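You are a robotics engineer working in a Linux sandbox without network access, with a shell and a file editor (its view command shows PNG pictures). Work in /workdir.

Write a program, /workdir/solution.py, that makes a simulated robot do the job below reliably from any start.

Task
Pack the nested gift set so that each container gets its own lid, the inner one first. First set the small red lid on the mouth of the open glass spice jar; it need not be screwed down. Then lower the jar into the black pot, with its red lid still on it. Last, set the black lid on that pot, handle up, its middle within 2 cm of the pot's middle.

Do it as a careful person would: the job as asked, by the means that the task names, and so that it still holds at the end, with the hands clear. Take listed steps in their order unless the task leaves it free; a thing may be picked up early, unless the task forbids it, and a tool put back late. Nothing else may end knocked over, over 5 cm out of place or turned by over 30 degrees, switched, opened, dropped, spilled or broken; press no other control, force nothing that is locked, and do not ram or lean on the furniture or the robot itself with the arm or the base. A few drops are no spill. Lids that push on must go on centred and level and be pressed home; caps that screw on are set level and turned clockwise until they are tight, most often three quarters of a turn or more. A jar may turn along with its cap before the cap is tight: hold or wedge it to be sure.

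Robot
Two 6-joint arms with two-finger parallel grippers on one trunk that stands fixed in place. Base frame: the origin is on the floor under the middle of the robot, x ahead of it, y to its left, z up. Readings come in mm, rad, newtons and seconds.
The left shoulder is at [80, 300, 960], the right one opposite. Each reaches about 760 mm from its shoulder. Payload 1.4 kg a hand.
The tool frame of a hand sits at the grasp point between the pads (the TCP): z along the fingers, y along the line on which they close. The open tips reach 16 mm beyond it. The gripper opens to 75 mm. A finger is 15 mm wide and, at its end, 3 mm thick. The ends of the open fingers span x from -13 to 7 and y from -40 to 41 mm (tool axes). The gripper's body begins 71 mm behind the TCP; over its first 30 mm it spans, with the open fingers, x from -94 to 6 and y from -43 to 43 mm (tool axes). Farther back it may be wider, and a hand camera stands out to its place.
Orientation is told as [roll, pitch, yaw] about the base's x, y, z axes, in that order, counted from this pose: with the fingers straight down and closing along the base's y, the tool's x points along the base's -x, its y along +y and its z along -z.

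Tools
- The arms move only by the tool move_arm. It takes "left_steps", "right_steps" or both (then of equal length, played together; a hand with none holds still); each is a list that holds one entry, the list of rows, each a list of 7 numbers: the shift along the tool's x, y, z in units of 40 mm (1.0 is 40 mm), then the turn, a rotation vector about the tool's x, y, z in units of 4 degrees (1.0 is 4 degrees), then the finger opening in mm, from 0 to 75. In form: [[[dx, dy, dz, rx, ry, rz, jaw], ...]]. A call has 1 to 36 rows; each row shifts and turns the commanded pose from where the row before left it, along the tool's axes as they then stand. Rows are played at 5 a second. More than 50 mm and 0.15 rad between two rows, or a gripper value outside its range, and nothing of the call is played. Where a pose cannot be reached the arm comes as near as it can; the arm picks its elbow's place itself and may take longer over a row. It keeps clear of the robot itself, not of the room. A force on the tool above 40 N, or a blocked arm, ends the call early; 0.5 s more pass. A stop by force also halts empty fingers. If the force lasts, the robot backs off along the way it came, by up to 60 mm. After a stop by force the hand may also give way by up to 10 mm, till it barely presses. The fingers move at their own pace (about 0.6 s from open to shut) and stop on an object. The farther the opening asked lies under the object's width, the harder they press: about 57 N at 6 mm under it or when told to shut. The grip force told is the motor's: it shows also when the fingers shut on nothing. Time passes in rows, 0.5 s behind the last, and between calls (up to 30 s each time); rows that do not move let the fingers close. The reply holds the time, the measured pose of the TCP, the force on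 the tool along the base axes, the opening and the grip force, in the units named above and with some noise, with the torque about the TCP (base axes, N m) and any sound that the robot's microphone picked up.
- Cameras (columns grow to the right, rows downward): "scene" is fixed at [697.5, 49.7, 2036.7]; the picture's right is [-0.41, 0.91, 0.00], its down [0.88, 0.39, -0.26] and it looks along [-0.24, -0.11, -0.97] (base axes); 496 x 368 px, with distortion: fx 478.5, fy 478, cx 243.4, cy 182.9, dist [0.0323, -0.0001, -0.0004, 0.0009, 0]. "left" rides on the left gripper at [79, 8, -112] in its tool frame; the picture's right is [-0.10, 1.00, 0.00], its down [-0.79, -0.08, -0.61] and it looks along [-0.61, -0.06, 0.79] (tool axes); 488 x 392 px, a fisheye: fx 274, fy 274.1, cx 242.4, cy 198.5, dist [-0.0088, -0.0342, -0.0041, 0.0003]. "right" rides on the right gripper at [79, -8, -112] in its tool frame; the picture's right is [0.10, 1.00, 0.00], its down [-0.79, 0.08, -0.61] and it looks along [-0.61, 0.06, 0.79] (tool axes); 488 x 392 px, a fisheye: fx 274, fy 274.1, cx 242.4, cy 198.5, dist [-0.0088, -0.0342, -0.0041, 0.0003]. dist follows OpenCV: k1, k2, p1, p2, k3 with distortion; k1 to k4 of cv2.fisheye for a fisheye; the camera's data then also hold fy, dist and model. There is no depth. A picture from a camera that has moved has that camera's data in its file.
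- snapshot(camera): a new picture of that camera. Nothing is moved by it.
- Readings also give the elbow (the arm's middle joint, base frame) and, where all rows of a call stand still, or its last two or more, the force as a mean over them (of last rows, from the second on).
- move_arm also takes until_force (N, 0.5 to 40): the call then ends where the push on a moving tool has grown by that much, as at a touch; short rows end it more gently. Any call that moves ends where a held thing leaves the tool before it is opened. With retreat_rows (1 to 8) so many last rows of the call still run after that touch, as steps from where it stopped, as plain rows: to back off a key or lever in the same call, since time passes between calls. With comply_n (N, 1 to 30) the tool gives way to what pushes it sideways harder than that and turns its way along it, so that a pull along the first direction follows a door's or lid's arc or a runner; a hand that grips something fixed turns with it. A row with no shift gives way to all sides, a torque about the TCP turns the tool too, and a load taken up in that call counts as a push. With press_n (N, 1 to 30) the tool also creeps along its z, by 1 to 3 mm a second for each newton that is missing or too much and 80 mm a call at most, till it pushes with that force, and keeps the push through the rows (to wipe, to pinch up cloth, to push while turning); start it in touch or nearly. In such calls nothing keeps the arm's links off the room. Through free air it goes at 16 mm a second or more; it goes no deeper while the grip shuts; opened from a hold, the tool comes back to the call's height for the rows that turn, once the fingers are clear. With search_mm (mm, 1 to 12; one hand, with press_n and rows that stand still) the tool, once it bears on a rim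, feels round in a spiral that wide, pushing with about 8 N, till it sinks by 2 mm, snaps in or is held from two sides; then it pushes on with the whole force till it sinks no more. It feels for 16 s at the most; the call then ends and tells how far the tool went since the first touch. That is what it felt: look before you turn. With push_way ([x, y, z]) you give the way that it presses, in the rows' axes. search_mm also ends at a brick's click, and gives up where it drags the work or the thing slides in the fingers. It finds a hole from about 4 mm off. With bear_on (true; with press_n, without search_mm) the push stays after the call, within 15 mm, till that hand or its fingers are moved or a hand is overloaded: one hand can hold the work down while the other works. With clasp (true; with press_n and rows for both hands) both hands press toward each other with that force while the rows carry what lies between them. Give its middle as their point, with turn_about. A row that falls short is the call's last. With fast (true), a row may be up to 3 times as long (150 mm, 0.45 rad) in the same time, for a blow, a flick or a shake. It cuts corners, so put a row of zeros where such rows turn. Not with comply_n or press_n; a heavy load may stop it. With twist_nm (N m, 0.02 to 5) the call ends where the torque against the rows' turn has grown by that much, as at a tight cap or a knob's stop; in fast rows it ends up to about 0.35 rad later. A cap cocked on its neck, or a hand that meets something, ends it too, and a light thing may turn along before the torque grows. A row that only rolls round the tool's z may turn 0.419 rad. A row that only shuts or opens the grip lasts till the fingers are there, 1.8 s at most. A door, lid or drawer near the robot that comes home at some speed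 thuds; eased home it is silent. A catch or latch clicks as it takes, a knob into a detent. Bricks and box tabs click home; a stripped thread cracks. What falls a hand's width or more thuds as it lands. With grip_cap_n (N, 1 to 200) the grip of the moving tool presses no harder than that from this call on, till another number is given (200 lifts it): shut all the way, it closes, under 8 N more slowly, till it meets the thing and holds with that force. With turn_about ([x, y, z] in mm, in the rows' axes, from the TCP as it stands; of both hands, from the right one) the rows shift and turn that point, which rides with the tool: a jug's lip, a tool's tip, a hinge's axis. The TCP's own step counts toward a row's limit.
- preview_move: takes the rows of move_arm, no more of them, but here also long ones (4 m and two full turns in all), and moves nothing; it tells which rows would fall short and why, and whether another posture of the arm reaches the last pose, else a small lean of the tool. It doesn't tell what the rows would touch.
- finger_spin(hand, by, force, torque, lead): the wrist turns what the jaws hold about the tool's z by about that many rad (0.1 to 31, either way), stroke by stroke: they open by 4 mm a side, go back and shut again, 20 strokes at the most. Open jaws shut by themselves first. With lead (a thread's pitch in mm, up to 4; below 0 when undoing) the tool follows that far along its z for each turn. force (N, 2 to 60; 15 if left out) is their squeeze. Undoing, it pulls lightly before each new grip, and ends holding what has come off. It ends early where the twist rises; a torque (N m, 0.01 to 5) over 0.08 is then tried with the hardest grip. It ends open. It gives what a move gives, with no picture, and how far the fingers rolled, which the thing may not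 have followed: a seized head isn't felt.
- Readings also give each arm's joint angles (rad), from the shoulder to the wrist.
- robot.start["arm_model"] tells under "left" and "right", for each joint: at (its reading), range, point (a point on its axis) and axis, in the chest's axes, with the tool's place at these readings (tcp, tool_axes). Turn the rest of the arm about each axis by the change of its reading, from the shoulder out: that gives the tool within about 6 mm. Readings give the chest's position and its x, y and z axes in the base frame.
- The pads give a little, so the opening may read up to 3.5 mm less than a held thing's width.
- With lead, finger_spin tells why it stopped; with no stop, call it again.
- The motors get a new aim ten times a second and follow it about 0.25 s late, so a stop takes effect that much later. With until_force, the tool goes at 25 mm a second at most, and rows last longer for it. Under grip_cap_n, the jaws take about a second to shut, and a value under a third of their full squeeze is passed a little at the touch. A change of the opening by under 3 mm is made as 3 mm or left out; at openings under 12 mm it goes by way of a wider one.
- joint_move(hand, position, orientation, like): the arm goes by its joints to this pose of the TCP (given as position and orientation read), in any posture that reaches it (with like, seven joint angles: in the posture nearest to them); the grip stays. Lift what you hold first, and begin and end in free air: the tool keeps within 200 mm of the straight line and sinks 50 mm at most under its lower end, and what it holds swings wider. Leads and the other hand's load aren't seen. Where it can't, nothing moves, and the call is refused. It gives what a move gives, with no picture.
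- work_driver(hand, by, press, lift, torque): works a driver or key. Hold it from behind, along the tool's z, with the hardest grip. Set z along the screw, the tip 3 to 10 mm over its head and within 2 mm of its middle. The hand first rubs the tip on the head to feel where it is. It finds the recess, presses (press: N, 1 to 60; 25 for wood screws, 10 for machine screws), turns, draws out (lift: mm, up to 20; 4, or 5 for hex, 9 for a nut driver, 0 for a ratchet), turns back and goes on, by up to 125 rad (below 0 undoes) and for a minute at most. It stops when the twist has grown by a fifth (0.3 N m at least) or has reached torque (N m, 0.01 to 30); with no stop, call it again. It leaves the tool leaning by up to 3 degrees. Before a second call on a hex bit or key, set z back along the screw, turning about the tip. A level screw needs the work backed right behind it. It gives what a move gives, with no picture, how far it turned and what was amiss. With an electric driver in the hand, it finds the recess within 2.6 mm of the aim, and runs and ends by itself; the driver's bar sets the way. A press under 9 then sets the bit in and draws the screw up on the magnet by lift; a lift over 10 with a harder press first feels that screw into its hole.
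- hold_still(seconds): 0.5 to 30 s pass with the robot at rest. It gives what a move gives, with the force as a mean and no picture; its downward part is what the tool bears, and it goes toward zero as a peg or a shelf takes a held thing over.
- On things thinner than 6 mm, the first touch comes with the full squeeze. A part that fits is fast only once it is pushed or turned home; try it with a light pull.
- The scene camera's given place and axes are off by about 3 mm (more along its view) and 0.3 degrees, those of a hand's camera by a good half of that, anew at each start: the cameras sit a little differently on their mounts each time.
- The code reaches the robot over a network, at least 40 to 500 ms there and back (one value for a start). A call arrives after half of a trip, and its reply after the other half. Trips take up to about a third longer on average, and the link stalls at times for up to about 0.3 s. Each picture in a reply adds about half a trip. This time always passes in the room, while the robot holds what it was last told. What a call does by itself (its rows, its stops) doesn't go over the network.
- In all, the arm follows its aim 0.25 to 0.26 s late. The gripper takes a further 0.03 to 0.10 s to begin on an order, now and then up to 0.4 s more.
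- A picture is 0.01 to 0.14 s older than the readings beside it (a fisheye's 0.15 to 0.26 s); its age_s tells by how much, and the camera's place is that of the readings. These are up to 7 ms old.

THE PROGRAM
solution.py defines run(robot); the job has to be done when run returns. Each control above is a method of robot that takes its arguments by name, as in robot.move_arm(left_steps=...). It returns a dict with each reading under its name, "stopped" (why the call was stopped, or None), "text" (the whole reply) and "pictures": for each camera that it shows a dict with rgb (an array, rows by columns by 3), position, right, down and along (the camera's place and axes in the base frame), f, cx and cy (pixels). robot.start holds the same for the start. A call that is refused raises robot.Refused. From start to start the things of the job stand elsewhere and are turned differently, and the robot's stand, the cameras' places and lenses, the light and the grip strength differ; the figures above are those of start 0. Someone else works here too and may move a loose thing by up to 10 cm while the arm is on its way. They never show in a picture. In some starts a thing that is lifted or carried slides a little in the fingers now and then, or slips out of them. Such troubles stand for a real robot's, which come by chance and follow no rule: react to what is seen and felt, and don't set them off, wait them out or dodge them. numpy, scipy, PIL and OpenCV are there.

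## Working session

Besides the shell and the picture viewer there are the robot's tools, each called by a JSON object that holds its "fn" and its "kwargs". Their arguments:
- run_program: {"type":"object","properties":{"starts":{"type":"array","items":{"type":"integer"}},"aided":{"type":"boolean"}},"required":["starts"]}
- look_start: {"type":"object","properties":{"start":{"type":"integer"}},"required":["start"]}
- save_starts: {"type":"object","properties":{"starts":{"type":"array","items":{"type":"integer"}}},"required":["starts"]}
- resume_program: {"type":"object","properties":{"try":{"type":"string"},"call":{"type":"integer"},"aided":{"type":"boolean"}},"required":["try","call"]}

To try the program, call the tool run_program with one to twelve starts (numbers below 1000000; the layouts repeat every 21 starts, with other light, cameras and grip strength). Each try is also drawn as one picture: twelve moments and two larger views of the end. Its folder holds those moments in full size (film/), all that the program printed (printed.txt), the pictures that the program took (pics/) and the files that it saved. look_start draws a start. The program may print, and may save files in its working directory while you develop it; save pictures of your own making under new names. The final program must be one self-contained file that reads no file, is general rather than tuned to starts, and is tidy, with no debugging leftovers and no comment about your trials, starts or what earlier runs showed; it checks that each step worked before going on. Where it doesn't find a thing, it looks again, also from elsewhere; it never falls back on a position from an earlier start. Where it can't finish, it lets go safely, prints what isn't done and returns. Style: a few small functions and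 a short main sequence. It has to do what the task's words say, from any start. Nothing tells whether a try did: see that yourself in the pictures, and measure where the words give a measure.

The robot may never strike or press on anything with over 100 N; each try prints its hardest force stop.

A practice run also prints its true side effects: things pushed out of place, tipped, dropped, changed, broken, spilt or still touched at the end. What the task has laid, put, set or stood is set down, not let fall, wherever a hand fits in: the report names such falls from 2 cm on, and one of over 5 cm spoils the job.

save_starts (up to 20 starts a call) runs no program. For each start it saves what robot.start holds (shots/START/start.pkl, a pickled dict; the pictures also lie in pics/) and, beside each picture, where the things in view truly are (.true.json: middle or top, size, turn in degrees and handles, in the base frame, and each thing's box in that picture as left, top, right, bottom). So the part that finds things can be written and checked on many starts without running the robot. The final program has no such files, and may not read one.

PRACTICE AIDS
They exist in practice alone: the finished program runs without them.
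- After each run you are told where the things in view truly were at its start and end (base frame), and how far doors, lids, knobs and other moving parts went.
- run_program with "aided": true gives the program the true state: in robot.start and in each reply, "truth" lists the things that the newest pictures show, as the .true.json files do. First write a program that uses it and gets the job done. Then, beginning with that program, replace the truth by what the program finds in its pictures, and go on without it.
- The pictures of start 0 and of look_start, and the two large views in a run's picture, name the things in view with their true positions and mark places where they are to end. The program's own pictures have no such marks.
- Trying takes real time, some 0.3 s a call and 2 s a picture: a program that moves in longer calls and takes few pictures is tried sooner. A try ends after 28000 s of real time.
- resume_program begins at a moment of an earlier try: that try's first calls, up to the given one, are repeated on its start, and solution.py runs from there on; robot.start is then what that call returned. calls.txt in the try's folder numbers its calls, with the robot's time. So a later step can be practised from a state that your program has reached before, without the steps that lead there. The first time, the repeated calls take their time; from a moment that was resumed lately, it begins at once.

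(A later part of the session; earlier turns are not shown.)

```bash
cd /workdir && cat dev/main.py
```

```text
"""Pack the gift set: the red lid on the spice jar, the jar in the pot, the black lid on the pot.

Lengths are in mm. A thing's place is the middle of its bottom. A hand's aim is the position of
its TCP, its tilt (fingers forward of straight down) and its heading, both in degrees.
"""
from collections import namedtuple

import cv2
import numpy as np
from scipy.ndimage import map_coordinates
from scipy.optimize import least_squares
from scipy.spatial.transform import Rotation as Rot

COUNTER = 914.0
CLEAR = COUNTER + 225
LID_SEAT, LID_DEPTH, POT_FLOOR, POT_SEAT = 88.0, 12.0, 6.0, 132.0
LOW, HIGH = 28.0, 163.0
UP = np.array([0.0, 0.0, 1.0])
FINGERS_DOWN = np.diag([-1.0, 1.0, -1.0])
GRID = np.stack(np.meshgrid(np.arange(330, 820, 5.0), np.arange(-600, 600, 5.0), COUNTER), -1).reshape(-1, 3)

# profile: (radius, height) rings; bands: the heights that have the thing's shade; span: its radius with handles;
# it is gripped at grip_height, grip_depth beyond the TCP, and is width wide there.
Thing = namedtuple("Thing", "name shade profile bands span height width grip_height grip_depth")
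RED_LID = Thing("the red lid", "red", ((19.2, 0), (19.2, 16.5), (18.2, 17.5)), ((0, 18),), 20, 18, 38, 16, 5)
JAR = Thing("the jar", "red", ((19.1, 1.7), (21.2, 3.8), (21.0, 73)), ((1, 8), (54, 72)), 22, 106, 42, 70, 8)
POT = Thing("the pot", "dark", ((72, 0), (76, 4), (79.3, 138)), ((0, 138),), 112, 138, 4, 136, 8)
BLACK_LID = Thing("the black lid", "dark", ((79.7, 1.4), (82.1, 19.8), (77.2, 30), (40, 40)), ((0, 33),), 83, 70, 12, 62, 3)
GOALS = ("the red lid on the jar", "the jar in the pot", "the black lid on the pot")

# offset: the thing's place in the tool's frame; tilt: the hand's, with the thing upright;
# origin, heading: where and how it was picked up; height: how high it is carried.
Hold = namedtuple("Hold", "thing offset tilt origin heading height")


class Trouble(Exception):
    """A step can't go on from here."""


def turn(vector):
    return cv2.Rodrigues(np.asarray(vector, float))[0]


def turn_between(start, end):
    return cv2.Rodrigues(end @ start.T)[0].ravel()


def ahead(heading):
    return np.array([np.cos(np.radians(heading)), np.sin(np.radians(heading)), 0])


def tool_axes(tilt, heading):
    return turn(UP * np.radians(heading)) @ turn([0, -np.radians(tilt), 0]) @ FINGERS_DOWN


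def tilt_against(axes, tool):
    """The tilt of a tool with these axes, counted from the axis of a thing with those."""
    up = axes[:, 2] @ tool
    return np.degrees(np.arctan2(-up[0], -up[2]))


def apart(a, b):
    return np.linalg.norm((a - b)[..., :2], axis=-1)


def blur(image, sigma):
    return cv2.GaussianBlur(image, (0, 0), sigma)


def sample(image, px):
    return map_coordinates(image, [px[..., 1], px[..., 0]], order=1, mode="nearest")


# ---------------------------------------------------------------- seeing

class View:
    """A picture, its camera, and maps of what is red, dark and bare counter in it."""

    def __init__(self, picture):
        rgb = picture["rgb"].astype(np.float32)
        self.p = np.array(picture["position"], float)
        self.R = Rot.from_matrix(np.array([picture[k] for k in ("right", "down", "along")]).T).as_matrix()
        self.f = np.array([picture["f"], picture.get("fy", picture["f"])])
        self.c = np.array([picture["cx"], picture["cy"]])
        self.k = np.array(picture.get("dist", np.zeros(5)), float)
        self.fisheye = picture.get("model") == "fisheye"
        self.size = np.array(rgb.shape[1::-1])
        grey, smooth = rgb.mean(2), blur(rgb, 2.5) + 4
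        speckled = blur(np.abs(blur(grey, 0.8) - blur(grey, 2.5)), 4) / smooth.mean(2) > 0.035
        warm = np.log(smooth[..., 0] / smooth[..., 2])
        likely = speckled & (warm < 0.7) & (smooth.mean(2) > 70)
        stone = np.median(smooth[likely] if likely.any() else smooth.reshape(-1, 3), axis=0)
        self.red = (rgb / stone) @ np.float32([1.17, -2.0, 0.8])
        self.light = (rgb / stone).mean(2)
        self.dark = np.clip(0.7 - self.light, 0, 0.55)
        other = (blur(self.light, 2.5) < 0.5) | (np.abs(warm - np.log(stone[0] / stone[2])) > 0.3) | (blur(self.red, 1.5) > 0.2)
        other = cv2.morphologyEx(other.astype(np.uint8), cv2.MORPH_OPEN, np.ones((5, 5), np.uint8))
        self.bare = 1 - cv2.dilate(other, np.ones((7, 7), np.uint8)).astype(np.float32)

    def bend(self, a):
        return a * np.polyval([*self.k[::-1], 1], a * a)

    def project(self, points, pose=None):
        p, R = pose or (self.p, self.R)
        q = (points - p) @ R
        if self.fisheye:
            r = np.hypot(q[..., 0], q[..., 1]) + 1e-9
            a = np.arctan2(r, q[..., 2])
            uv = q[..., :2] * (np.where(a < 1.35, self.bend(a), a) / r)[..., None]
        else:
            uv = q[..., :2] / np.maximum(q[..., 2:], 1.0)
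            r2 = np.minimum((uv**2).sum(-1, keepdims=True), 2.0)
            k1, k2, p1, p2, k3 = self.k
            uv = uv * (1 + r2 * (k1 + r2 * (k2 + r2 * k3)) + 2 * (uv @ [p2, p1])[..., None]) + r2 * [p2, p1]
        return uv * self.f + self.c

    def shows(self, px):
        inside = ((px > 1) & (px < self.size - 2)).all(-1)
        return inside & (np.linalg.norm(px - self.c, axis=-1) < 0.92 * self.f[0]) if self.fisheye else inside

    def rays(self, px):
        """The directions in which a fisheye's pixels look."""
        uv = (px - self.c) / self.f
        r = np.linalg.norm(uv, axis=-1, keepdims=True) + 1e-9
        angles = np.linspace(0, 1.35, 200)
        a = np.interp(r, self.bend(angles), angles)
        return np.concatenate([uv * np.sin(a) / r, np.cos(a)], -1) @ self.R.T


def speckle(light, bare, fine):
    g = np.log(np.maximum(light, 0) + 0.15)
    g = (blur(g, fine) - blur(g * bare, 4) / (blur(bare, 4) + 1e-3)) * bare
    return g / (np.sqrt(blur(g * g, 12)) + 0.02)


def counter_matches(view, scene, reach):
    """Spots of the counter's pattern, as the scene camera places them, and their pixels in a hand's view."""
    w, h = view.size // 2
    px = np.stack(np.meshgrid(np.arange(w), np.arange(h)), -1) * 2 + 0.5
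    rays = view.rays(px)
    ground = view.p + rays * (COUNTER - view.p[2]) / np.minimum(rays[..., 2:], -1e-3)
    uv = scene.project(ground)
    known = (sample(scene.bare, uv) * scene.shows(uv) * (rays[..., 2] < -0.2)).astype(np.float32)
    expected = speckle(sample(scene.light, uv), known, 0.7)
    seen = np.pad(speckle(sample(view.light, px), sample(view.bare, px), 1.0), reach)
    found = []
    for y in range(9, h - 9, 7):
        for x in range(14, w - 14, 10):
            patch = np.s_[y - 9:y + 10, x - 14:x + 15]
            if known[patch].mean() < 0.75:
                continue
            window = seen[y - 9:y + 10 + 2 * reach, x - 14:x + 15 + 2 * reach]
            score = cv2.matchTemplate(window, expected[patch], cv2.TM_CCOEFF_NORMED)
            _, best, _, (i, j) = cv2.minMaxLoc(score)
            if best > 0.5 and 0 < min(i, j) and max(i, j) < 2 * reach:
                sides = np.array([[score[j, i - 1], score[j - 1, i]], [score[j, i + 1], score[j + 1, i]]])
                peak = [i, j] + 0.5 * (sides[0] - sides[1]) / (sides.sum(0) - 2 * best - 1e-6)
                found.append([*ground[y, x], *(px[y, x] + 2 * (peak - reach))])
    return np.reshape(found, (-1, 5))


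def consensus(error, slope, spread, tolerance):
    """The largest set of matches that one plausible change of the parameters explains."""
    rng = np.random.default_rng(0)
    best = np.zeros(len(error), bool)
    for _ in range(300):
        three = rng.choice(len(error), 3, replace=False)
        A = slope[three].reshape(6, -1)
        change = spread @ A.T @ np.linalg.solve(A @ spread @ A.T + np.eye(6), -error[three].ravel())
        agree = np.linalg.norm(error + slope @ change, axis=1) < tolerance
        if agree.sum() > best.sum():
            best = agree
    return best


def likeness(view, thing, spots):
    """For each spot, how well the thing's shade fills the outline that it would have there, and ends at it."""
    image = np.clip(view.red / 0.45 if thing.shade == "red" else (blur(view.dark, 1) - 0.1) / 0.25, 0, 1)
    toward = (view.p - spots) * [1, 1, 0] / apart(view.p, spots)[:, None]
    frame = np.stack([toward, np.cross(UP, toward), np.broadcast_to(UP, toward.shape)], 1)
    a, radius = np.radians([-90, -65, -35, 0, 35, 65, 90]), max(thing.profile)[0]
    scores = []
    for low, high in thing.bands:
        gap = 4 + radius / 20
        lift, seen = min(gap, (high - low) / 2.5), []
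        for r, lo, hi in ((radius - gap, low + lift, high - lift), (radius + gap, low - lift, high + lift)):
            ring = np.r_[np.c_[r * np.cos(a), r * np.sin(a), lo + 0 * a], np.c_[-r * np.cos(a), r * np.sin(a), hi + 0 * a],
                         [[0, r, (lo + hi) / 2], [0, -r, (lo + hi) / 2]]]
            px = view.project(spots[:, None] + ring @ frame)
            seen.append(sample(image, px))
        scores.append((seen[0] * (1 - seen[1]) * view.shows(px)).mean(1))
    return np.prod(scores, 0) ** (1 / len(scores))


def outline(view, thing, place, axes, n=90):
    """Points of a thing, in its own frame, that lie on its outline in a view, and the outward normals in the picture."""
    body = np.array([r * ahead(a) + h * UP for r, h in thing.profile for a in range(0, 360, 9)])
    q = place + body @ axes.T - view.p
    middle = q.mean(0) / np.linalg.norm(q.mean(0))
    side = np.cross(middle, view.R[:, 1] + 0.01)
    flat = q @ np.array([side, np.cross(middle, side)]).T / np.maximum(q @ middle, 1)[:, None]
    hull = cv2.convexHull(flat.astype(np.float32), returnPoints=False)[:, 0]
    hull = np.r_[hull, hull[0]]
    along = np.r_[0, np.cumsum(np.linalg.norm(np.diff(flat[hull], axis=0), axis=1))]
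    points = np.stack([np.interp(np.arange(n) * along[-1] / n, along, body[hull, k]) for k in range(3)], 1)
    px = view.project(place + points @ axes.T)
    normals = (np.roll(px, -1, 0) - np.roll(px, 1, 0)) @ [[0, -1], [1, 0]]
    normals *= np.sign(((px - px.mean(0)) * normals).sum()) / (np.linalg.norm(normals, axis=1, keepdims=True) + 1e-9)
    keep = view.shows(px) & np.any([(low <= points[:, 2]) & (points[:, 2] <= high) for low, high in thing.bands], 0)
    return points[keep], normals[keep]


def edges(view, thing, place, axes, reach):
    """Outline points, their normals, the pixels within reach where the thing's shade falls off, and whether it does."""
    points, normals = outline(view, thing, place, axes)
    if not len(points):
        return points, normals, normals, np.zeros(0, bool)
    px, steps = view.project(place + points @ axes.T), np.arange(-reach, reach + 0.01, 0.25)
    image, rays = getattr(view, thing.shade), px[:, None] + normals[:, None] * steps[:, None]
    fall = sample(image, rays - 1.5 * normals[:, None]) - sample(image, rays + 1.5 * normals[:, None])
    peak = np.maximum(fall - 0.7 * fall.max(1, keepdims=True), 0) + 1e-9
    return points, normals, px + normals * (peak @ steps / peak.sum(1))[:, None], fall.max(1) > 0.13


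def fit(views, thing, place, axes=np.eye(3), rise=0.3, lean=0.002, reaches=(12, 6, 4, 2.5, 2.5)):
    """Fit a thing's outline to the views; rise (mm) and lean (rad) tell how unsure its height and its axis are.

    Returns its place, its axes and the share of the outline that lies on an edge in the best view."""
    def pose(x):
        return place + x[:3], turn([x[3], x[4], 0]) @ axes

    def miss(x):
        at, R = pose(x)
        return np.concatenate([((view.project(at + points @ R.T) - edge) * normals).sum(1)
                               for view, (points, normals, edge, _) in zip(views, found)])

    x, spread = np.zeros(5), np.array([10, 10, rise, lean, lean])
    for reach in reaches:
        found = [edges(view, thing, *pose(x), reach) for view in views]
        good = np.concatenate([one[3] for one in found])
        if good.sum() < 8:
            return place, axes, 0.0
        scale = reach / 5
        x = least_squares(lambda x: np.r_[scale * np.arctan(miss(x)[good] / scale), x / spread], x, x_scale=spread).x
    on_edge = np.split(good & (np.abs(miss(x)) < 1.2), np.cumsum([len(one[0]) for one in found])[:-1])
    return *pose(x), max(one.sum() / max(len(one), 20) for one in on_edge)


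def handle_heading(views, place):
    """The direction of the black lid's handle, an arch that is lighter than the dome beside it."""
    s, headings = np.linspace(-26, 26, 14), np.arange(0, 180, 3)
    arch = np.array([[np.c_[s, side * y + 0 * s, 69 - s * s / 48] for y in (8.5, 13.5)] for side in (-1, 1)])
    points = np.array([place + arch @ turn(UP * np.radians(heading)).T for heading in headings])
    light = sum(sample(np.log(blur(view.light, 0.7) + 0.05), view.project(points)) for view in views)
    return headings[(light[:, :, 0] - light[:, :, 1]).mean((1, 2)).argmax()]


# ---------------------------------------------------------------- moving

class Hand:
    """One arm. Its poses are true ones: the readings plus a bias that each look at the counter refines."""

    JOINTS = [0, 1, 3, 4, 5, 6]
    BIAS = np.array([0.015, 0.015, 0.02, 0.04, 0.04, 0.07, 5, 5, 5, 2, 2, 2])
    DRIFT = np.array([0.001, 0.001, 0.002, 0.004, 0.004, 0.004, 1, 1, 1, 0, 0, 0])
    SAG = np.array([0, 0.5, 0.5, 4, 4, 4]) * 1e-4

    def __init__(self, robot, side):
        self.robot, self.side = robot, side
        model, chest = robot.start["arm_model"][side], np.array(robot.start["chest position"])
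        self.home, self.limits, self.pivots, self.axes = (np.array(model[k])[self.JOINTS] for k in ("at", "range", "point", "axis"))
        self.pivots, self.limits[2, 0] = self.pivots + chest, 0.42
        self.tool = chest + model["tcp"], Rot.from_matrix(np.array(model["tool_axes"]).T).as_matrix()
        self.bias, self.spread = np.zeros(12), np.diag(self.BIAS**2)
        self.jaw, self.hold, self.load = 75.0, None, 0.0
        self.take(robot.start)
        self.rebase()
        camera = View(robot.start["pictures"][side])
        self.mount = (camera.p - self.read[0]) @ self.read[1], self.read[1].T @ camera.R

    def take(self, reply):
        self.read = (np.array(reply[self.side + "_position"]),
                     Rot.from_euler("xyz", reply[self.side + "_orientation"]).as_matrix() @ FINGERS_DOWN)
        self.joints = np.array(reply[self.side + "_joint angles"])[self.JOINTS]
        self.width = reply[self.side + "_gripper_width"]

    def rebase(self):
        """Go on from where the tool has got to."""
        p, R = self.pose()
        self.command, self.lag, self.aimed_axes = self.read, np.zeros(6), R
        self.aim = np.r_[p, tilt_against(np.eye(3), R), np.degrees(np.arctan2(-R[0, 1], R[1, 1]))]

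    def forward(self, joints):
        """The tool's position and axes at these joint angles, and their slope."""
        shift, R, pivots, axes = np.zeros(3), np.eye(3), [], []
        for angle, pivot, axis in zip(joints - self.home, self.pivots, self.axes):
            pivots.append(R @ pivot + shift)
< truncated lines 299-449 >
...turn place - tool_axes(self.hold.tilt, heading) @ self.hold.offset, self.hold.tilt, heading

    def held_pose(self):
        p, R = self.pose()
        return p + R @ self.hold.offset, R @ tool_axes(self.hold.tilt, self.aim[4]).T

    def release(self, gap=24.0):
        """Open by this much and back out along the fingers."""
        self.bear(0.0)
        self.hold = None
        self.grip(min(75.0, self.width + gap))
        self.move(self.aim[:3] - 45 * tool_axes(*self.aim[3:])[:, 2], *self.aim[3:], step=8.0)


class Cell:
    """The two hands, the cameras, where the things were last seen and how many of the goals were reached then."""

    def __init__(self, robot):
        self.robot, self.scene = robot, View(robot.start["pictures"]["scene"])
        self.left, self.right = Hand(robot, "left"), Hand(robot, "right")
        self.places, self.views, self.lookout, self.reached, self.pot_home = {}, [], 0, 0, None

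    def look(self, *cameras):
        views = [View(self.robot.snapshot(camera=name)["pictures"][name]) for name in cameras]
        for name, view in zip(cameras, views):
            if name != "scene":
                getattr(self, name).register(view, self.scene)
        return views

    def look_at(self, thing, hand):
        """Views of a thing that this hand is at: its own camera's for a small one, all three for a big one."""
        return self.look(hand.side) if thing.span < 50 else self.look("scene", "left", "right")

    def stand_back(self):
        """Put back whatever is still held and take both hands to their lookouts."""
        shift = (0, 100, -70)[self.lookout % 3]
        for hand, side in ((self.right, -1), (self.left, 1)):
            let_go(hand)
            hand.jaw = 75.0
            hand.travel(np.array([300, side * (300 + shift), COUNTER + 256]), 38, -side * (8 + shift / 8))

    def find(self, views, thing, spots, needed, **unsure):
        """Look for a thing at these spots; True if it is at one of them."""
        scores = sum(likeness(view, thing, spots) for view in views)
        place, _, share = fit(views, thing, spots[scores.argmax()], reaches=(4, 3, 2.5, 2.5), **unsure)
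        found = scores.max() > needed and share > 0.3
        if found:
            self.places[thing] = place
        return found

    def seek(self, views, thing, spots, needed, **unsure):
        """The place of a thing that has to be at one of these spots; if it isn't seen, the lookouts change."""
        if not self.find(views, thing, spots, needed, **unsure):
            self.lookout += 1
            raise Trouble(f"{thing.name} isn't to be seen")
        return self.places[thing]

    def confirm(self, views, thing, **unsure):
        """Refine a thing's place; it must be about where it was last seen."""
        place, _, share = fit(views, thing, self.places[thing], **unsure)
        if share < 0.3 or apart(place, self.places[thing]) > 12:
            raise Trouble(f"{thing.name} isn't where it was")
        self.places[thing] = place
        return place

    def room(self, p, heading, *moved):
        """The gap between a hand that reaches low to p and the tall things other than the moved ones."""
        trail = p - np.outer(np.linspace(0, 200, 11), ahead(heading))
        return min([apart(trail, self.places[thing]).min() - thing.span - 40
                    for thing in (POT, JAR) if thing in self.places and thing not in moved], default=np.inf)


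# ---------------------------------------------------------------- handling

def choose_aim(cell, hand, thing, tilt, along=None):
    """A tilt, from the given one on, and a heading to grip a thing at: clear of the others, and along its handle."""
    place, options = cell.places[thing], []
    for offset in range(-60, 61, 5):
        heading = hand.bearing(place) + offset
        needed = hand.least_tilt(place + UP * (thing.grip_height + 30), tilt, heading)
        skew = abs(offset) if along is None else abs((heading - along + 90) % 180 - 90) + 0.2 * abs(offset)
        crowding = max(0, 15 - cell.room(place, heading, thing)) * (place[2] < COUNTER + 40)
        options.append((skew + 2 * crowding + (needed - tilt) + 20 * max(0, needed - 66), needed, heading))
    return min(options)[1:]


def pick(cell, hand, thing, tilt, heading):
    """Grip a thing, looking again on the way to it, and lift it just off what it stands on."""
    def aim(height):
        return cell.places[thing] + UP * height - thing.grip_depth * tool_axes(tilt, heading)[:, 2], tilt, heading

    over = thing.height + 22
    height = max(COUNTER + 160, aim(over + 25)[0][2])
    hand.travel(np.r_[(cell.places[thing] - 90 * ahead(heading))[:2], height], 35, heading)
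    cell.confirm(cell.look_at(thing, hand), thing)
    hand.move(aim(over + 15)[0] - 40 * ahead(heading), tilt, heading, 20.0)
    hand.settle(*aim(over))
    cell.confirm(cell.look_at(thing, hand), thing)
    if hand.sink(*aim(thing.grip_height)) > 6:
        raise Trouble(f"the fingers don't get round {thing.name}")
    hand.grip(0.0)
    if not thing.width - 4 < hand.width < thing.width + 14:
        raise Trouble(f"the fingers missed {thing.name}")
    place = cell.confirm(cell.look_at(thing, hand), thing)
    p, R = hand.pose()
    hand.hold = Hold(thing, (place - p) @ R, tilt_against(np.eye(3), R), place, heading, 0.0)
    hand.bear(float(thing is BLACK_LID))
    lift(hand, place[2] - COUNTER + LOW)
    check_hold(hand, cell.look_at(thing, hand))


def check_hold(hand, views):
    """See that the thing is still in the fingers, and how it lies in them now."""
    thing, (place, axes) = hand.hold.thing, hand.held_pose()
    spots = place - np.outer(np.arange(0, 32, 2), UP)
    place = spots[sum(likeness(view, thing, spots) for view in views).argmax()]
    place, axes, share = fit(views, thing, place, axes, rise=5, lean=0.05)
    if share > 0.3:
        p, R = hand.pose()
        hand.hold = hand.hold._replace(offset=(place - p) @ R, tilt=tilt_against(axes, R))
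    if share <= 0.3 or hand.width < thing.width - 2.5:
        raise Trouble(f"{thing.name} has slipped")


def lift(hand, height):
    """Raise the held thing, where it is, to this height over the counter."""
    hand.hold = hand.hold._replace(height=height)
    hand.settle(*hand.holding_at(np.r_[hand.held_pose()[0][:2], COUNTER + height], hand.aim[4]), step=10.0)


def carry(hand, place, heading):
    """Take the held thing over a place, at the height that it was lifted to."""
    hand.settle(*hand.holding_at(np.r_[place[:2], COUNTER + hand.hold.height], heading))


def set_down(hand, place, heading):
    """Lower the held thing onto a place; returns how far above that it is borne (about -8 if nothing bears it)."""
    return hand.sink(*hand.holding_at(place - 9 * UP, heading)) - 9


def let_go(hand):
    """Put back what a hand still holds after trouble, and open it."""
    if hand.hold and hand.width > 5:
        _, _, _, origin, heading, height = hand.hold
        if height > origin[2] - COUNTER + LOW or apart(hand.held_pose()[0], origin) > 20:
            lift(hand, height)
            carry(hand, origin, heading)
            hand.settle(*hand.holding_at(origin + LOW * UP, heading))
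        set_down(hand, origin, heading)
    if hand.jaw == 0:
        hand.release()


# ---------------------------------------------------------------- the job

def fetch_jar(cell):
    """Stand the jar on a free spot near enough for the right hand to reach over it at a small tilt."""
    hand, jar = cell.right, cell.places[JAR]
    tilt, heading = choose_aim(cell, hand, JAR, 35)

    def cost(spot):
        way = zip(np.linspace(jar, spot, 15), np.linspace(heading, hand.bearing(spot), 15))
        crowding = max(0, min(30, cell.room(jar, heading, JAR)) - min(cell.room(*aim, JAR) for aim in way))
        crowding += max(0, 30 - cell.room(spot, hand.bearing(spot), JAR)) + max(0, 110 - apart(spot, cell.places[RED_LID]))
        around = cell.scene.project(spot + 50 * np.array([ahead(a) for a in range(0, 360, 20)]))
        return apart(spot, jar) + 10 * crowding - 300 * (sample(cell.scene.bare, around) * cell.scene.shows(around)).mean()

    spot = min((np.r_[hand.pivots[0][:2], COUNTER] + 490 * ahead(a) for a in range(-30, 31, 3)), key=cost)
    pick(cell, hand, JAR, tilt, heading)
    carry(hand, spot, hand.bearing(spot))
    if set_down(hand, spot, hand.bearing(spot)) > 10:
        raise Trouble("the jar doesn't get down onto the counter")
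    hand.release()


def lower_lid(cell, offset, heading):
    """Lower the held red lid to this offset from the jar, looking at both on the way; returns how high it is borne."""
    hand = cell.right
    hand.settle(*hand.holding_at(cell.places[JAR] + offset + 48 * UP, heading))
    hand.sink(*hand.holding_at(cell.places[JAR] + offset + 24 * UP, heading))
    views = cell.look("right")
    check_hold(hand, views)
    return set_down(hand, cell.confirm(views, JAR) + offset, heading)


def cap_jar(cell):
    """Feel for the jar's rim with the red lid, then try spots around the middle till the lid sinks over the neck."""
    hand, heading = cell.right, cell.right.bearing(cell.places[JAR])
    forth, aside = ahead(heading), ahead(heading + 90)
    tilt = hand.least_tilt(cell.places[JAR] + UP * (LID_SEAT + 45), 33, heading)
    pick(cell, hand, RED_LID, *choose_aim(cell, hand, RED_LID, tilt))
    lift(hand, HIGH - 10)
    carry(hand, cell.places[JAR] - 80 * forth, heading)
    views = cell.look("right")
    check_hold(hand, views)
    cell.confirm(views, JAR)
    error = lower_lid(cell, LID_SEAT * UP - 6 * forth, heading) - LID_DEPTH
    if abs(error) > 9:
        raise Trouble("the jar's rim isn't where it was seen")
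    # A jar that is seen too low lies along the camera's line of sight, so it is seen too far as well.
    seat = LID_SEAT * UP + error * (UP - 0.6 * forth)
    for x, y in ((0, 0), (-1, 0), (1, 0), (0, 0.8), (0, -0.8), (-2, 0), (2, 0), (0, 0)):
        if abs(lower_lid(cell, seat + x * forth + y * aside, heading)) < LID_DEPTH / 2:
            return hand.release()
    raise Trouble("the red lid doesn't go on the jar")


def slide_pot(cell, goal):
    """Pinch the pot's rim at its left side and slide the pot over the counter to this place."""
    hand, pot = cell.right, cell.places[POT]
    heading = hand.bearing(pot)
    pinch = max(POT.profile)[0] * ahead(heading + 90) + UP * POT.grip_height
    tilt = max(hand.least_tilt(place + pinch + 25 * UP, 45, heading) for place in (pot, goal))
    pinch -= POT.grip_depth * tool_axes(tilt, heading)[:, 2]
    hand.jaw = 35.0
    hand.travel(pot + pinch + 60 * UP - 60 * ahead(heading), tilt, heading)
    hand.settle(pot + pinch + 25 * UP, tilt, heading)
    pot = cell.confirm(cell.look_at(POT, hand), POT)
    if hand.sink(pot + pinch, tilt, heading) > 6:
        raise Trouble("the fingers don't get round the pot's rim")
    hand.grip(0.0)
    if hand.width < POT.width - 1:
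        raise Trouble("the fingers missed the pot's rim")
    hand.move(hand.aim[:3] + goal - pot, tilt, heading, 3.0)
    hand.release()


def draw_pot(cell):
    """Bring the pot near enough for the hand to reach down into it."""
    hand, pot = cell.right, cell.places[POT]
    if cell.pot_home is None:
        cell.pot_home = pot
    slide_pot(cell, pot - (hand.distance(pot) - 568) * ahead(hand.bearing(pot)))


def return_pot(cell):
    """Push the pot back to just short of where it stood."""
    pot = cell.places[POT]
    slide_pot(cell, cell.pot_home + 15 * (pot - cell.pot_home) / apart(pot, cell.pot_home))


def pack_jar(cell):
    """Stand the jar in the pot, beyond its middle, so that the rim stays clear of the fingers and of the camera."""
    hand, heading = cell.right, cell.right.bearing(cell.places[POT])
    inside = 18 * ahead(heading) + UP * POT_FLOOR
    tilt = hand.least_tilt(cell.places[POT] + inside + UP * (JAR.grip_height + 6) - 6 * ahead(heading), 33, heading)
    pick(cell, hand, JAR, *choose_aim(cell, hand, JAR, tilt))
    lift(hand, HIGH)
    carry(hand, cell.places[POT] - 25 * ahead(heading), heading)
    *others, own = cell.look_at(POT, hand)
    check_hold(hand, [own])
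    floor = cell.confirm(others, POT) + inside
    if hand.sink(*hand.holding_at(floor + 25 * UP, heading), step=4.0) > 10 or set_down(hand, floor, heading) > 14:
        raise Trouble("the jar doesn't get down into the pot")
    hand.release(14.0)


def cover_pot(cell):
    """Take the black lid by its handle and set it on the pot."""
    hand, heading = cell.left, cell.left.bearing(cell.places[POT])
    tilt = hand.least_tilt(cell.places[POT] + UP * (POT_SEAT + BLACK_LID.grip_height + 25), 35, heading)
    along = handle_heading(cell.views, cell.places[BLACK_LID])
    pick(cell, hand, BLACK_LID, *choose_aim(cell, hand, BLACK_LID, tilt, along))
    lift(hand, HIGH + 10)
    pot = cell.places[POT]
    carry(hand, pot, heading)
    views = cell.look_at(BLACK_LID, hand)
    check_hold(hand, views)
    cell.confirm(views, POT)
    carry(hand, pot, heading)
    if set_down(hand, pot + UP * POT_SEAT, heading) > 15:
        raise Trouble("the black lid doesn't get down onto the pot")
    hand.release()


def next_step(cell):
    """Survey the counter; returns the step that is due, or None when the job is done."""
    views = cell.views = cell.look("scene", "left", "right")
    cell.scene, cell.places = views[0], {}
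    pot = cell.seek(views, POT, GRID, 1.0)
    outside = GRID[apart(GRID, pot) > 90]
    if cell.reached >= 2 and not cell.find(views, BLACK_LID, GRID[apart(GRID, pot) > 140], 1.2):
        cover = cell.seek(views, BLACK_LID, GRID[apart(GRID, pot) < 60] + UP * POT_SEAT, 0.5, rise=10, lean=0.15)
        return None if apart(cover, pot) < 12 and abs(cover[2] - COUNTER - POT_SEAT) < 8 else cover_pot
    lid = cell.seek(views, RED_LID, np.r_[outside, GRID + UP * (LID_SEAT + 2)], 0.6, rise=5)
    above_seat = lid[2] - COUNTER - LID_SEAT
    if apart(lid, pot) < 75:
        if abs(above_seat - POT_FLOOR) > 9:
            raise Trouble("the jar doesn't stand in the pot with its lid on")
        cell.reached = 2
        cell.seek(views, BLACK_LID, GRID[apart(GRID, pot) > 140], 1.2)
        return return_pot if cell.pot_home is not None and apart(pot, cell.pot_home) > 36 else cover_pot
    jar = cell.seek(views[1:], JAR, outside[(apart(outside, lid) < 30) == (above_seat > -40)], 0.25)
    cell.reached = int(abs(above_seat) < 5)
    if not cell.reached:
        return fetch_jar if cell.right.distance(jar) > 525 and above_seat < -40 else cap_jar
    return draw_pot if cell.right.distance(pot) > 595 else pack_jar


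def run(robot):
    cell = Cell(robot)
    for steps_left in range(14, -1, -1):
        try:
            cell.stand_back()
            step = next_step(cell)
            if step is None:
                return
            if steps_left:
                step(cell)
        except (Trouble, robot.Refused) as trouble:
            print(f"Trouble: {trouble}.")
    print("Not done:", ", ".join(GOALS[cell.reached:]))
```

```bash
cd /workdir; ls runs | tail -30; cat dev/rec.py; cat dev/nt.sh
```

```text
009_start7
010_start42
010_start43
010_start44
010_start45
010_start47
010_start48
010_start52
010_start53
010_start55
010_start56
010_start58
010_start61
011_start4
012_start25
013_start11
013_start13
013_start19
014_start63
014_start74
014_start82
015_start103
015_start66
015_start69
015_start71
015_start73
015_start75
016_start66
017_start66
018_start66


import pickle, traceback, time
LOG, NOTES, TRUTH = [], [], {}
np.set_printoptions(precision=1, suppress=True, linewidth=200)
TN = {RED_LID: "lid", JAR: "paprika jar", POT: "black pot", BLACK_LID: "black pot lid"}
class Recorder:
    def __init__(self, robot):
        self._r = robot; self.start = robot.start; self.Refused = robot.Refused
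        TRUTH.update({t["name"]: t for t in robot.start.get("truth", [])})
        if len(robot.start.get("pictures", {})) < 3:
            self.start = {**robot.start, "pictures": {c: robot.snapshot(camera=c)["pictures"][c] for c in ("scene", "left", "right")}}
        LOG.append(("start", self.start))
    def __getattr__(self, name):
        f = getattr(self._r, name)
        def call(**kw):
            rep = f(**kw)
            LOG.append(("snap" if name == "snapshot" else name, rep))
            TRUTH.update({t["name"]: dict(t, _call=len(LOG) - 1) for t in rep.get("truth", [])})
            for s in ("left", "right"):
                if name == "move_arm" and s + "_steps" in kw and kw[s + "_steps"][0][-1][6] == 0 and rep[s + "_gripper_force"] < 20: note("RELAXED", s, rep[s + "_gripper_width"], rep[s + "_gripper_force"])
            if rep.get("stopped") or "out of reach" in rep.get("text", ""): note("STOP", rep["stopped"], rep["text"][:300].replace("\n", " | "))
            return rep
        return call
def note(*a):
    NOTES.append(f"[{len(LOG)-1}] " + " ".join(f"{x:.2f}" if isinstance(x, float) else str(x) for x in a))
def tplace(thing):
    t = TRUTH.get(TN[thing])
    return None if t is None else np.array(t["centre"])
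def wrap(owner, name, after=None, before=None):
    f = owner[name] if isinstance(owner, dict) else getattr(owner, name)
    def g(*a, **k):
        if before: before(*a, **k)
        r = f(*a, **k)
        if after: after(r, *a, **k)
        return r
    g.__name__ = name
    owner.__setitem__(name, g) if isinstance(owner, dict) else setattr(owner, name, g)
G = globals(); FITS = []
def _fit(r, views, thing, place, axes=np.eye(3), **k):
    t = tplace(thing) if TRUTH.get(TN[thing], {}).get('_call', -9) >= len(LOG) - 3 else None
    FITS.append((len(LOG) - 1, thing.name, [(v.call, v.p, v.R) for v in views], place, axes, k, r, TRUTH.get(TN[thing])))
    note("  fit", thing.name, len(views), r[0], "moved", r[0] - place, "lean", np.degrees(r[1][:2, 2]), "q", r[2], *(["| err", r[0] + r[1][:, 2] * {RED_LID: 9, JAR: 50, POT: 69, BLACK_LID: 35}[thing] - t, "tilt", TRUTH[TN[thing]]["tilt"]] if t is not None else []))
wrap(G, "fit", _fit)
wrap(View, "__init__", lambda r, v, pic: setattr(v, "call", len(LOG) - 1))
_lk = {}
def _like(r, view, thing, spots): _lk.setdefault(thing, []).append(r)
wrap(G, "likeness", _like)
def _find(r, cell, views, thing, spots, needed, **k):
    s = np.array(_lk.pop(thing)); t = s.sum(0); i = t.argmax(); far = np.linalg.norm(spots - spots[i], axis=1) > 45
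    note("  find", thing.name, r, (s[:, i] * 100).astype(int), "next", float(t[far].max()) if far.any() else 0)
wrap(Cell, "find", _find, lambda *a, **k: _lk.clear())
def _reg0(h, view, scene): h._p0 = h.pose(); h._b0 = h.bias
wrap(Hand, "register", lambda r, h, v, s: note("  look", h.side, "MISS" if h.bias is h._b0 else "", h.pose()[0] - h._p0[0], np.degrees(turn_between(h._p0[1], h.pose()[1]))), _reg0)
def _st(tag):
    return lambda r, h, p, *a, **k: note(" ", tag, h.side, np.array(p), np.array(a[:2]), "miss", h.pose()[0] - p, np.degrees(turn_between(h.aimed_axes, h.pose()[1])), "tilt", float(np.degrees(np.arccos(-h.aimed_axes[2, 2]))), "lag", h.lag * 1000, "" if r is None else float(r))
wrap(Hand, "settle", _st("settle")); wrap(Hand, "sink", _st("sink"))
wrap(Hand, "grip", lambda r, h, j: note("  grip", h.side, float(j), "->", h.width))
wrap(G, "check_hold", lambda r, h, *a: note("  hold", h._h0.offset, "->", h.hold.offset, float(h._h0.tilt), "->", float(h.hold.tilt), "w", h.width), lambda h, *a: setattr(h, "_h0", h.hold))
wrap(G, "choose_aim", lambda r, c, h, th, *a: note("  aim", th.name, np.array(r), "bearing", float(h.bearing(c.places[th])), a, TRUTH.get(TN[th], {}).get("yaw")))
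for _n in ("fetch_jar", "cap_jar", "draw_pot", "return_pot", "pack_jar", "cover_pot", "next_step"):
    wrap(G, _n, before=lambda *a, _n=_n: note("==", _n))
wrap(G, "let_go", before=lambda h: h.jaw == 0 and note("== let_go", h.side))
wrap(Trouble, "__init__", before=lambda s, *a: note("TROUBLE", *a))
_run = run
def run(robot):
    t0 = time.process_time()
    try:
        _run(Recorder(robot))
    except Exception:
        note(traceback.format_exc()); raise
    finally:
        note("cpu", time.process_time() - t0)
        pickle.dump((LOG, FITS), open("log.pkl", "wb"))
        open("notes.txt", "w").write("\n".join(NOTES) + "\n")
#!/bin/sh
# compact notes: drop surveys' routine lines
cut -c1-220 runs/$1/notes.txt | awk '/== next_step/{s=1;n++} /== [fcdplr]/{s=0} {if(!s || /TROUBLE|STOP|Trace|Error/) print}' | grep -v "look [a-z]*  \[" | sed -E 's/ +/ /g; s/\[ /[/g; s/ \]/]/g; s/ lag \[[^]]*\]//; s/ lean \[-?0\. -?0\.\]//; s/ moved \[[^]]*\]//; s/ the / /; s/(settle|sink) (right|left) \[[^]]*\]/\1/; s/(miss \[[^]]*\]) \[[^]]*\]/\1/; s/ tilt 0$//'
```

```bash
cd /workdir && sed -n 292,455p dev/main.py
```

```text
    def forward(self, joints):
        """The tool's position and axes at these joint angles, and their slope."""
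        shift, R, pivots, axes = np.zeros(3), np.eye(3), [], []
        for angle, pivot, axis in zip(joints - self.home, self.pivots, self.axes):
            pivots.append(R @ pivot + shift)
            axes.append(R @ axis)
            R = R @ turn(axis * angle)
            shift = pivots[-1] - R @ pivot
        p = R @ self.tool[0] + shift
        return p, R @ self.tool[1], np.hstack([np.cross(axes, p - pivots), 200 * np.array(axes)]).T

    def inverse(self, p, R):
        """The joint readings at which the tool truly has this pose, or None."""
        goal = p - self.bias[6:9] - R @ self.bias[9:]
        joints = np.array([np.radians(self.bearing(p)), 0.7, 0.9, 0.8, np.pi / 2, 0.0])
        low, high = self.limits.T + [[0.02], [-0.02]]
        low[2] += 0.18
        for _ in range(15):
            at, axes, slope = self.forward(joints + self.bias[:6])
            miss = np.r_[goal - at, 200 * turn_between(axes, R)]
            if np.linalg.norm(miss) < 0.1:
                return joints
            step = np.linalg.solve(slope.T @ slope + 20 * np.eye(6), slope.T @ miss)
            joints = np.clip(joints + np.clip(step, -0.4, 0.4), low, high)
        return None

    def least_tilt(self, p, tilt, heading):
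        """The least tilt, from this one on, at which the arm reaches p; 90 if there is none."""
        if self.inverse(p, tool_axes(tilt, heading)) is not None:
            return tilt
        high = 90.0
        while high - tilt > 0.7:
            middle = (tilt + high) / 2
            tilt, high = (middle, high) if self.inverse(p, tool_axes(middle, heading)) is None else (tilt, middle)
        return high

    def bearing(self, p):
        return np.degrees(np.arctan2(p[1] - self.pivots[0][1], p[0] - self.pivots[0][0]))

    def distance(self, p):
        return apart(p, self.pivots[0])

    def pose(self, bias=None):
        bias = self.bias if bias is None else bias
        p0, R0, _ = self.forward(self.joints)
        p1, R1, _ = self.forward(self.joints + bias[:6])
        R = R1 @ R0.T @ self.read[1]
        return self.read[0] + p1 - p0 + bias[6:9] + R @ bias[9:], R

    def camera(self, bias=None):
        p, R = self.pose(bias)
        return p + R @ self.mount[0], R @ self.mount[1]

    def register(self, view, scene):
        """Correct the bias by matching the counter's pattern in a view of this hand's, and place the view by it."""
        def error(bias):
            return view.project(found[:, :3], self.camera(bias)) - found[:, 3:]

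        bias = before = self.bias
        self.spread = self.spread + np.diag(self.DRIFT**2)
        weight = np.linalg.cholesky(np.linalg.inv(self.spread)).T
        for reach, tolerance in ((26, 4.0), (6, 2.0), (3, 1.3))[0 if self.spread[5, 5] > 0.02**2 else 1:]:
            view.p, view.R = self.camera(bias)
            found = counter_matches(view, scene, reach)
            if len(found) < 12:
                break
            slope = np.stack([(error(bias + d) - error(bias)) / d.sum() for d in np.diag(self.BIAS / 100)], -1)
            agree = consensus(error(bias), slope, self.spread, tolerance)
            if agree.sum() < max(12, 0.3 * len(found)):
                break
            found = found[agree]
            solved = least_squares(lambda x: np.r_[error(x).ravel(), weight @ (x - before)], bias, x_scale=self.BIAS)
            bias = solved.x
        else:
            self.bias, self.spread = bias, np.linalg.inv(solved.jac.T @ solved.jac)
        view.p, view.R = self.camera()

    def play(self, poses, step):
        """Command these poses, in the readings' terms, by rows of at most step mm."""
        rows, (p0, R0) = [], self.command
        for p1, R1 in poses:
            spin = R0.T @ turn_between(R0, R1)
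            n = int(max(np.linalg.norm(p1 - p0) / step, np.linalg.norm(spin) / min(0.12, step / 200))) + 1
            for i in range(n):
                shift = (p1 - p0) @ R0 @ turn(spin * i / n)
                rows.append([*(shift / n / 40).tolist(), *(np.degrees(spin) / n / 4).tolist(), float(self.jaw)])
            p0, R0 = p1, R1
        self.command = p0, R0
        for first in range(0, len(rows), 36):
            reply = self.robot.move_arm(**{self.side + "_steps": [rows[first:first + 36]]})
            self.take(reply)
            if reply["stopped"] or "out of reach" in reply["text"]:
                self.rebase()
                raise Trouble(f"the {self.side} arm stopped short: {reply['stopped'] or 'out of reach'}")

    def move(self, p, tilt, heading, step=30.0):
        """Go straight to this aim, tilting more wherever the arm would not reach otherwise."""
        goal, poses = np.r_[p, tilt, heading], []
        for *at, tilt, heading in np.linspace(self.aim, goal, int(np.linalg.norm(goal - self.aim) / 29) + 2)[1:]:
            axes = tool_axes(self.least_tilt(np.array(at), tilt, heading), heading)
            joints = self.inverse(np.array(at), axes)
            if joints is None:
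                raise Trouble(f"the {self.side} arm doesn't reach that far")
            joints = joints + self.lag + self.load * self.SAG * self.forward(joints)[2][2]
            poses.append(self.forward(np.clip(joints, *self.limits.T))[:2])
        self.aim, self.aimed_axes = goal, axes
        self.play(poses, step)

    def travel(self, p, tilt, heading):
        """Take the empty hand to this aim by a way that is above everything on the counter."""
        self.lag = np.zeros(6)
        if np.linalg.norm(p - self.aim[:3]) > 1:
            self.move(np.r_[self.aim[:2], max(self.aim[2], CLEAR)], *self.aim[3:])
            self.move(np.r_[p[:2], max(p[2], CLEAR)], tilt, heading)
            self.move(p, tilt, heading)

    def correct(self, gain):
        """Add a share of what friction and sag leave between the tool and its aim to the commands to come."""
        at, axes = self.pose()
        miss = np.r_[(self.aim[:3] - at) * gain, 200 * 0.3 * turn_between(axes, self.aimed_axes)]
        self.lag = np.clip(self.lag + np.linalg.solve(self.forward(self.joints)[2], miss), -0.12, 0.12)

    def settle(self, p, tilt, heading, step=12.0):
        self.move(p, tilt, heading, step)
        for _ in range(5):
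            if np.linalg.norm(p - self.pose()[0]) < 3:
                break
            self.correct(0.6)
            self.move(p, tilt, heading, step)

    def sink(self, p, tilt, heading, step=2.0):
        """Go down to this aim in short, corrected steps, or till something bears the tool; returns the height left."""
        start, goal, left = self.aim, np.r_[p, tilt, heading], [self.pose()[0][2] - p[2]]
        while left[-1] > step / 2 and step * len(left) < left[0] + 35:
            patience = 4 if left[-1] < 24 else 8
            if len(left) > 8 and left[-1 - patience] - left[-1] < 1.5:
                break
            x, y, _, tilt, heading = start + (goal - start) * min(1, step * len(left) / left[0])
            self.correct([0.6, 0.6, 0])
            self.move([x, y, start[2] - step * len(left)], tilt, heading)
            left.append(self.pose()[0][2] - p[2])
        return left[-1]

    def bear(self, load):
        """Take up the sag that the black lid's weight brings (1), or give it back (0)."""
        if load != self.load:
            self.load = load
            self.move(self.aim[:3], *self.aim[3:], step=4.0)

    def grip(self, jaw):
        self.jaw = jaw
        self.play([self.command], 30.0)

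    def holding_at(self, place, heading):
        """The aim at which the held thing is upright at this place."""
        return place - tool_axes(self.hold.tilt, heading) @ self.hold.offset, self.hold.tilt, heading

    def held_pose(self):
        p, R = self.pose()
        return p + R @ self.hold.offset, R @ tool_axes(self.hold.tilt, self.aim[4]).T

    def release(self, gap=24.0):
        """Open by this much and back out along the fingers."""
```

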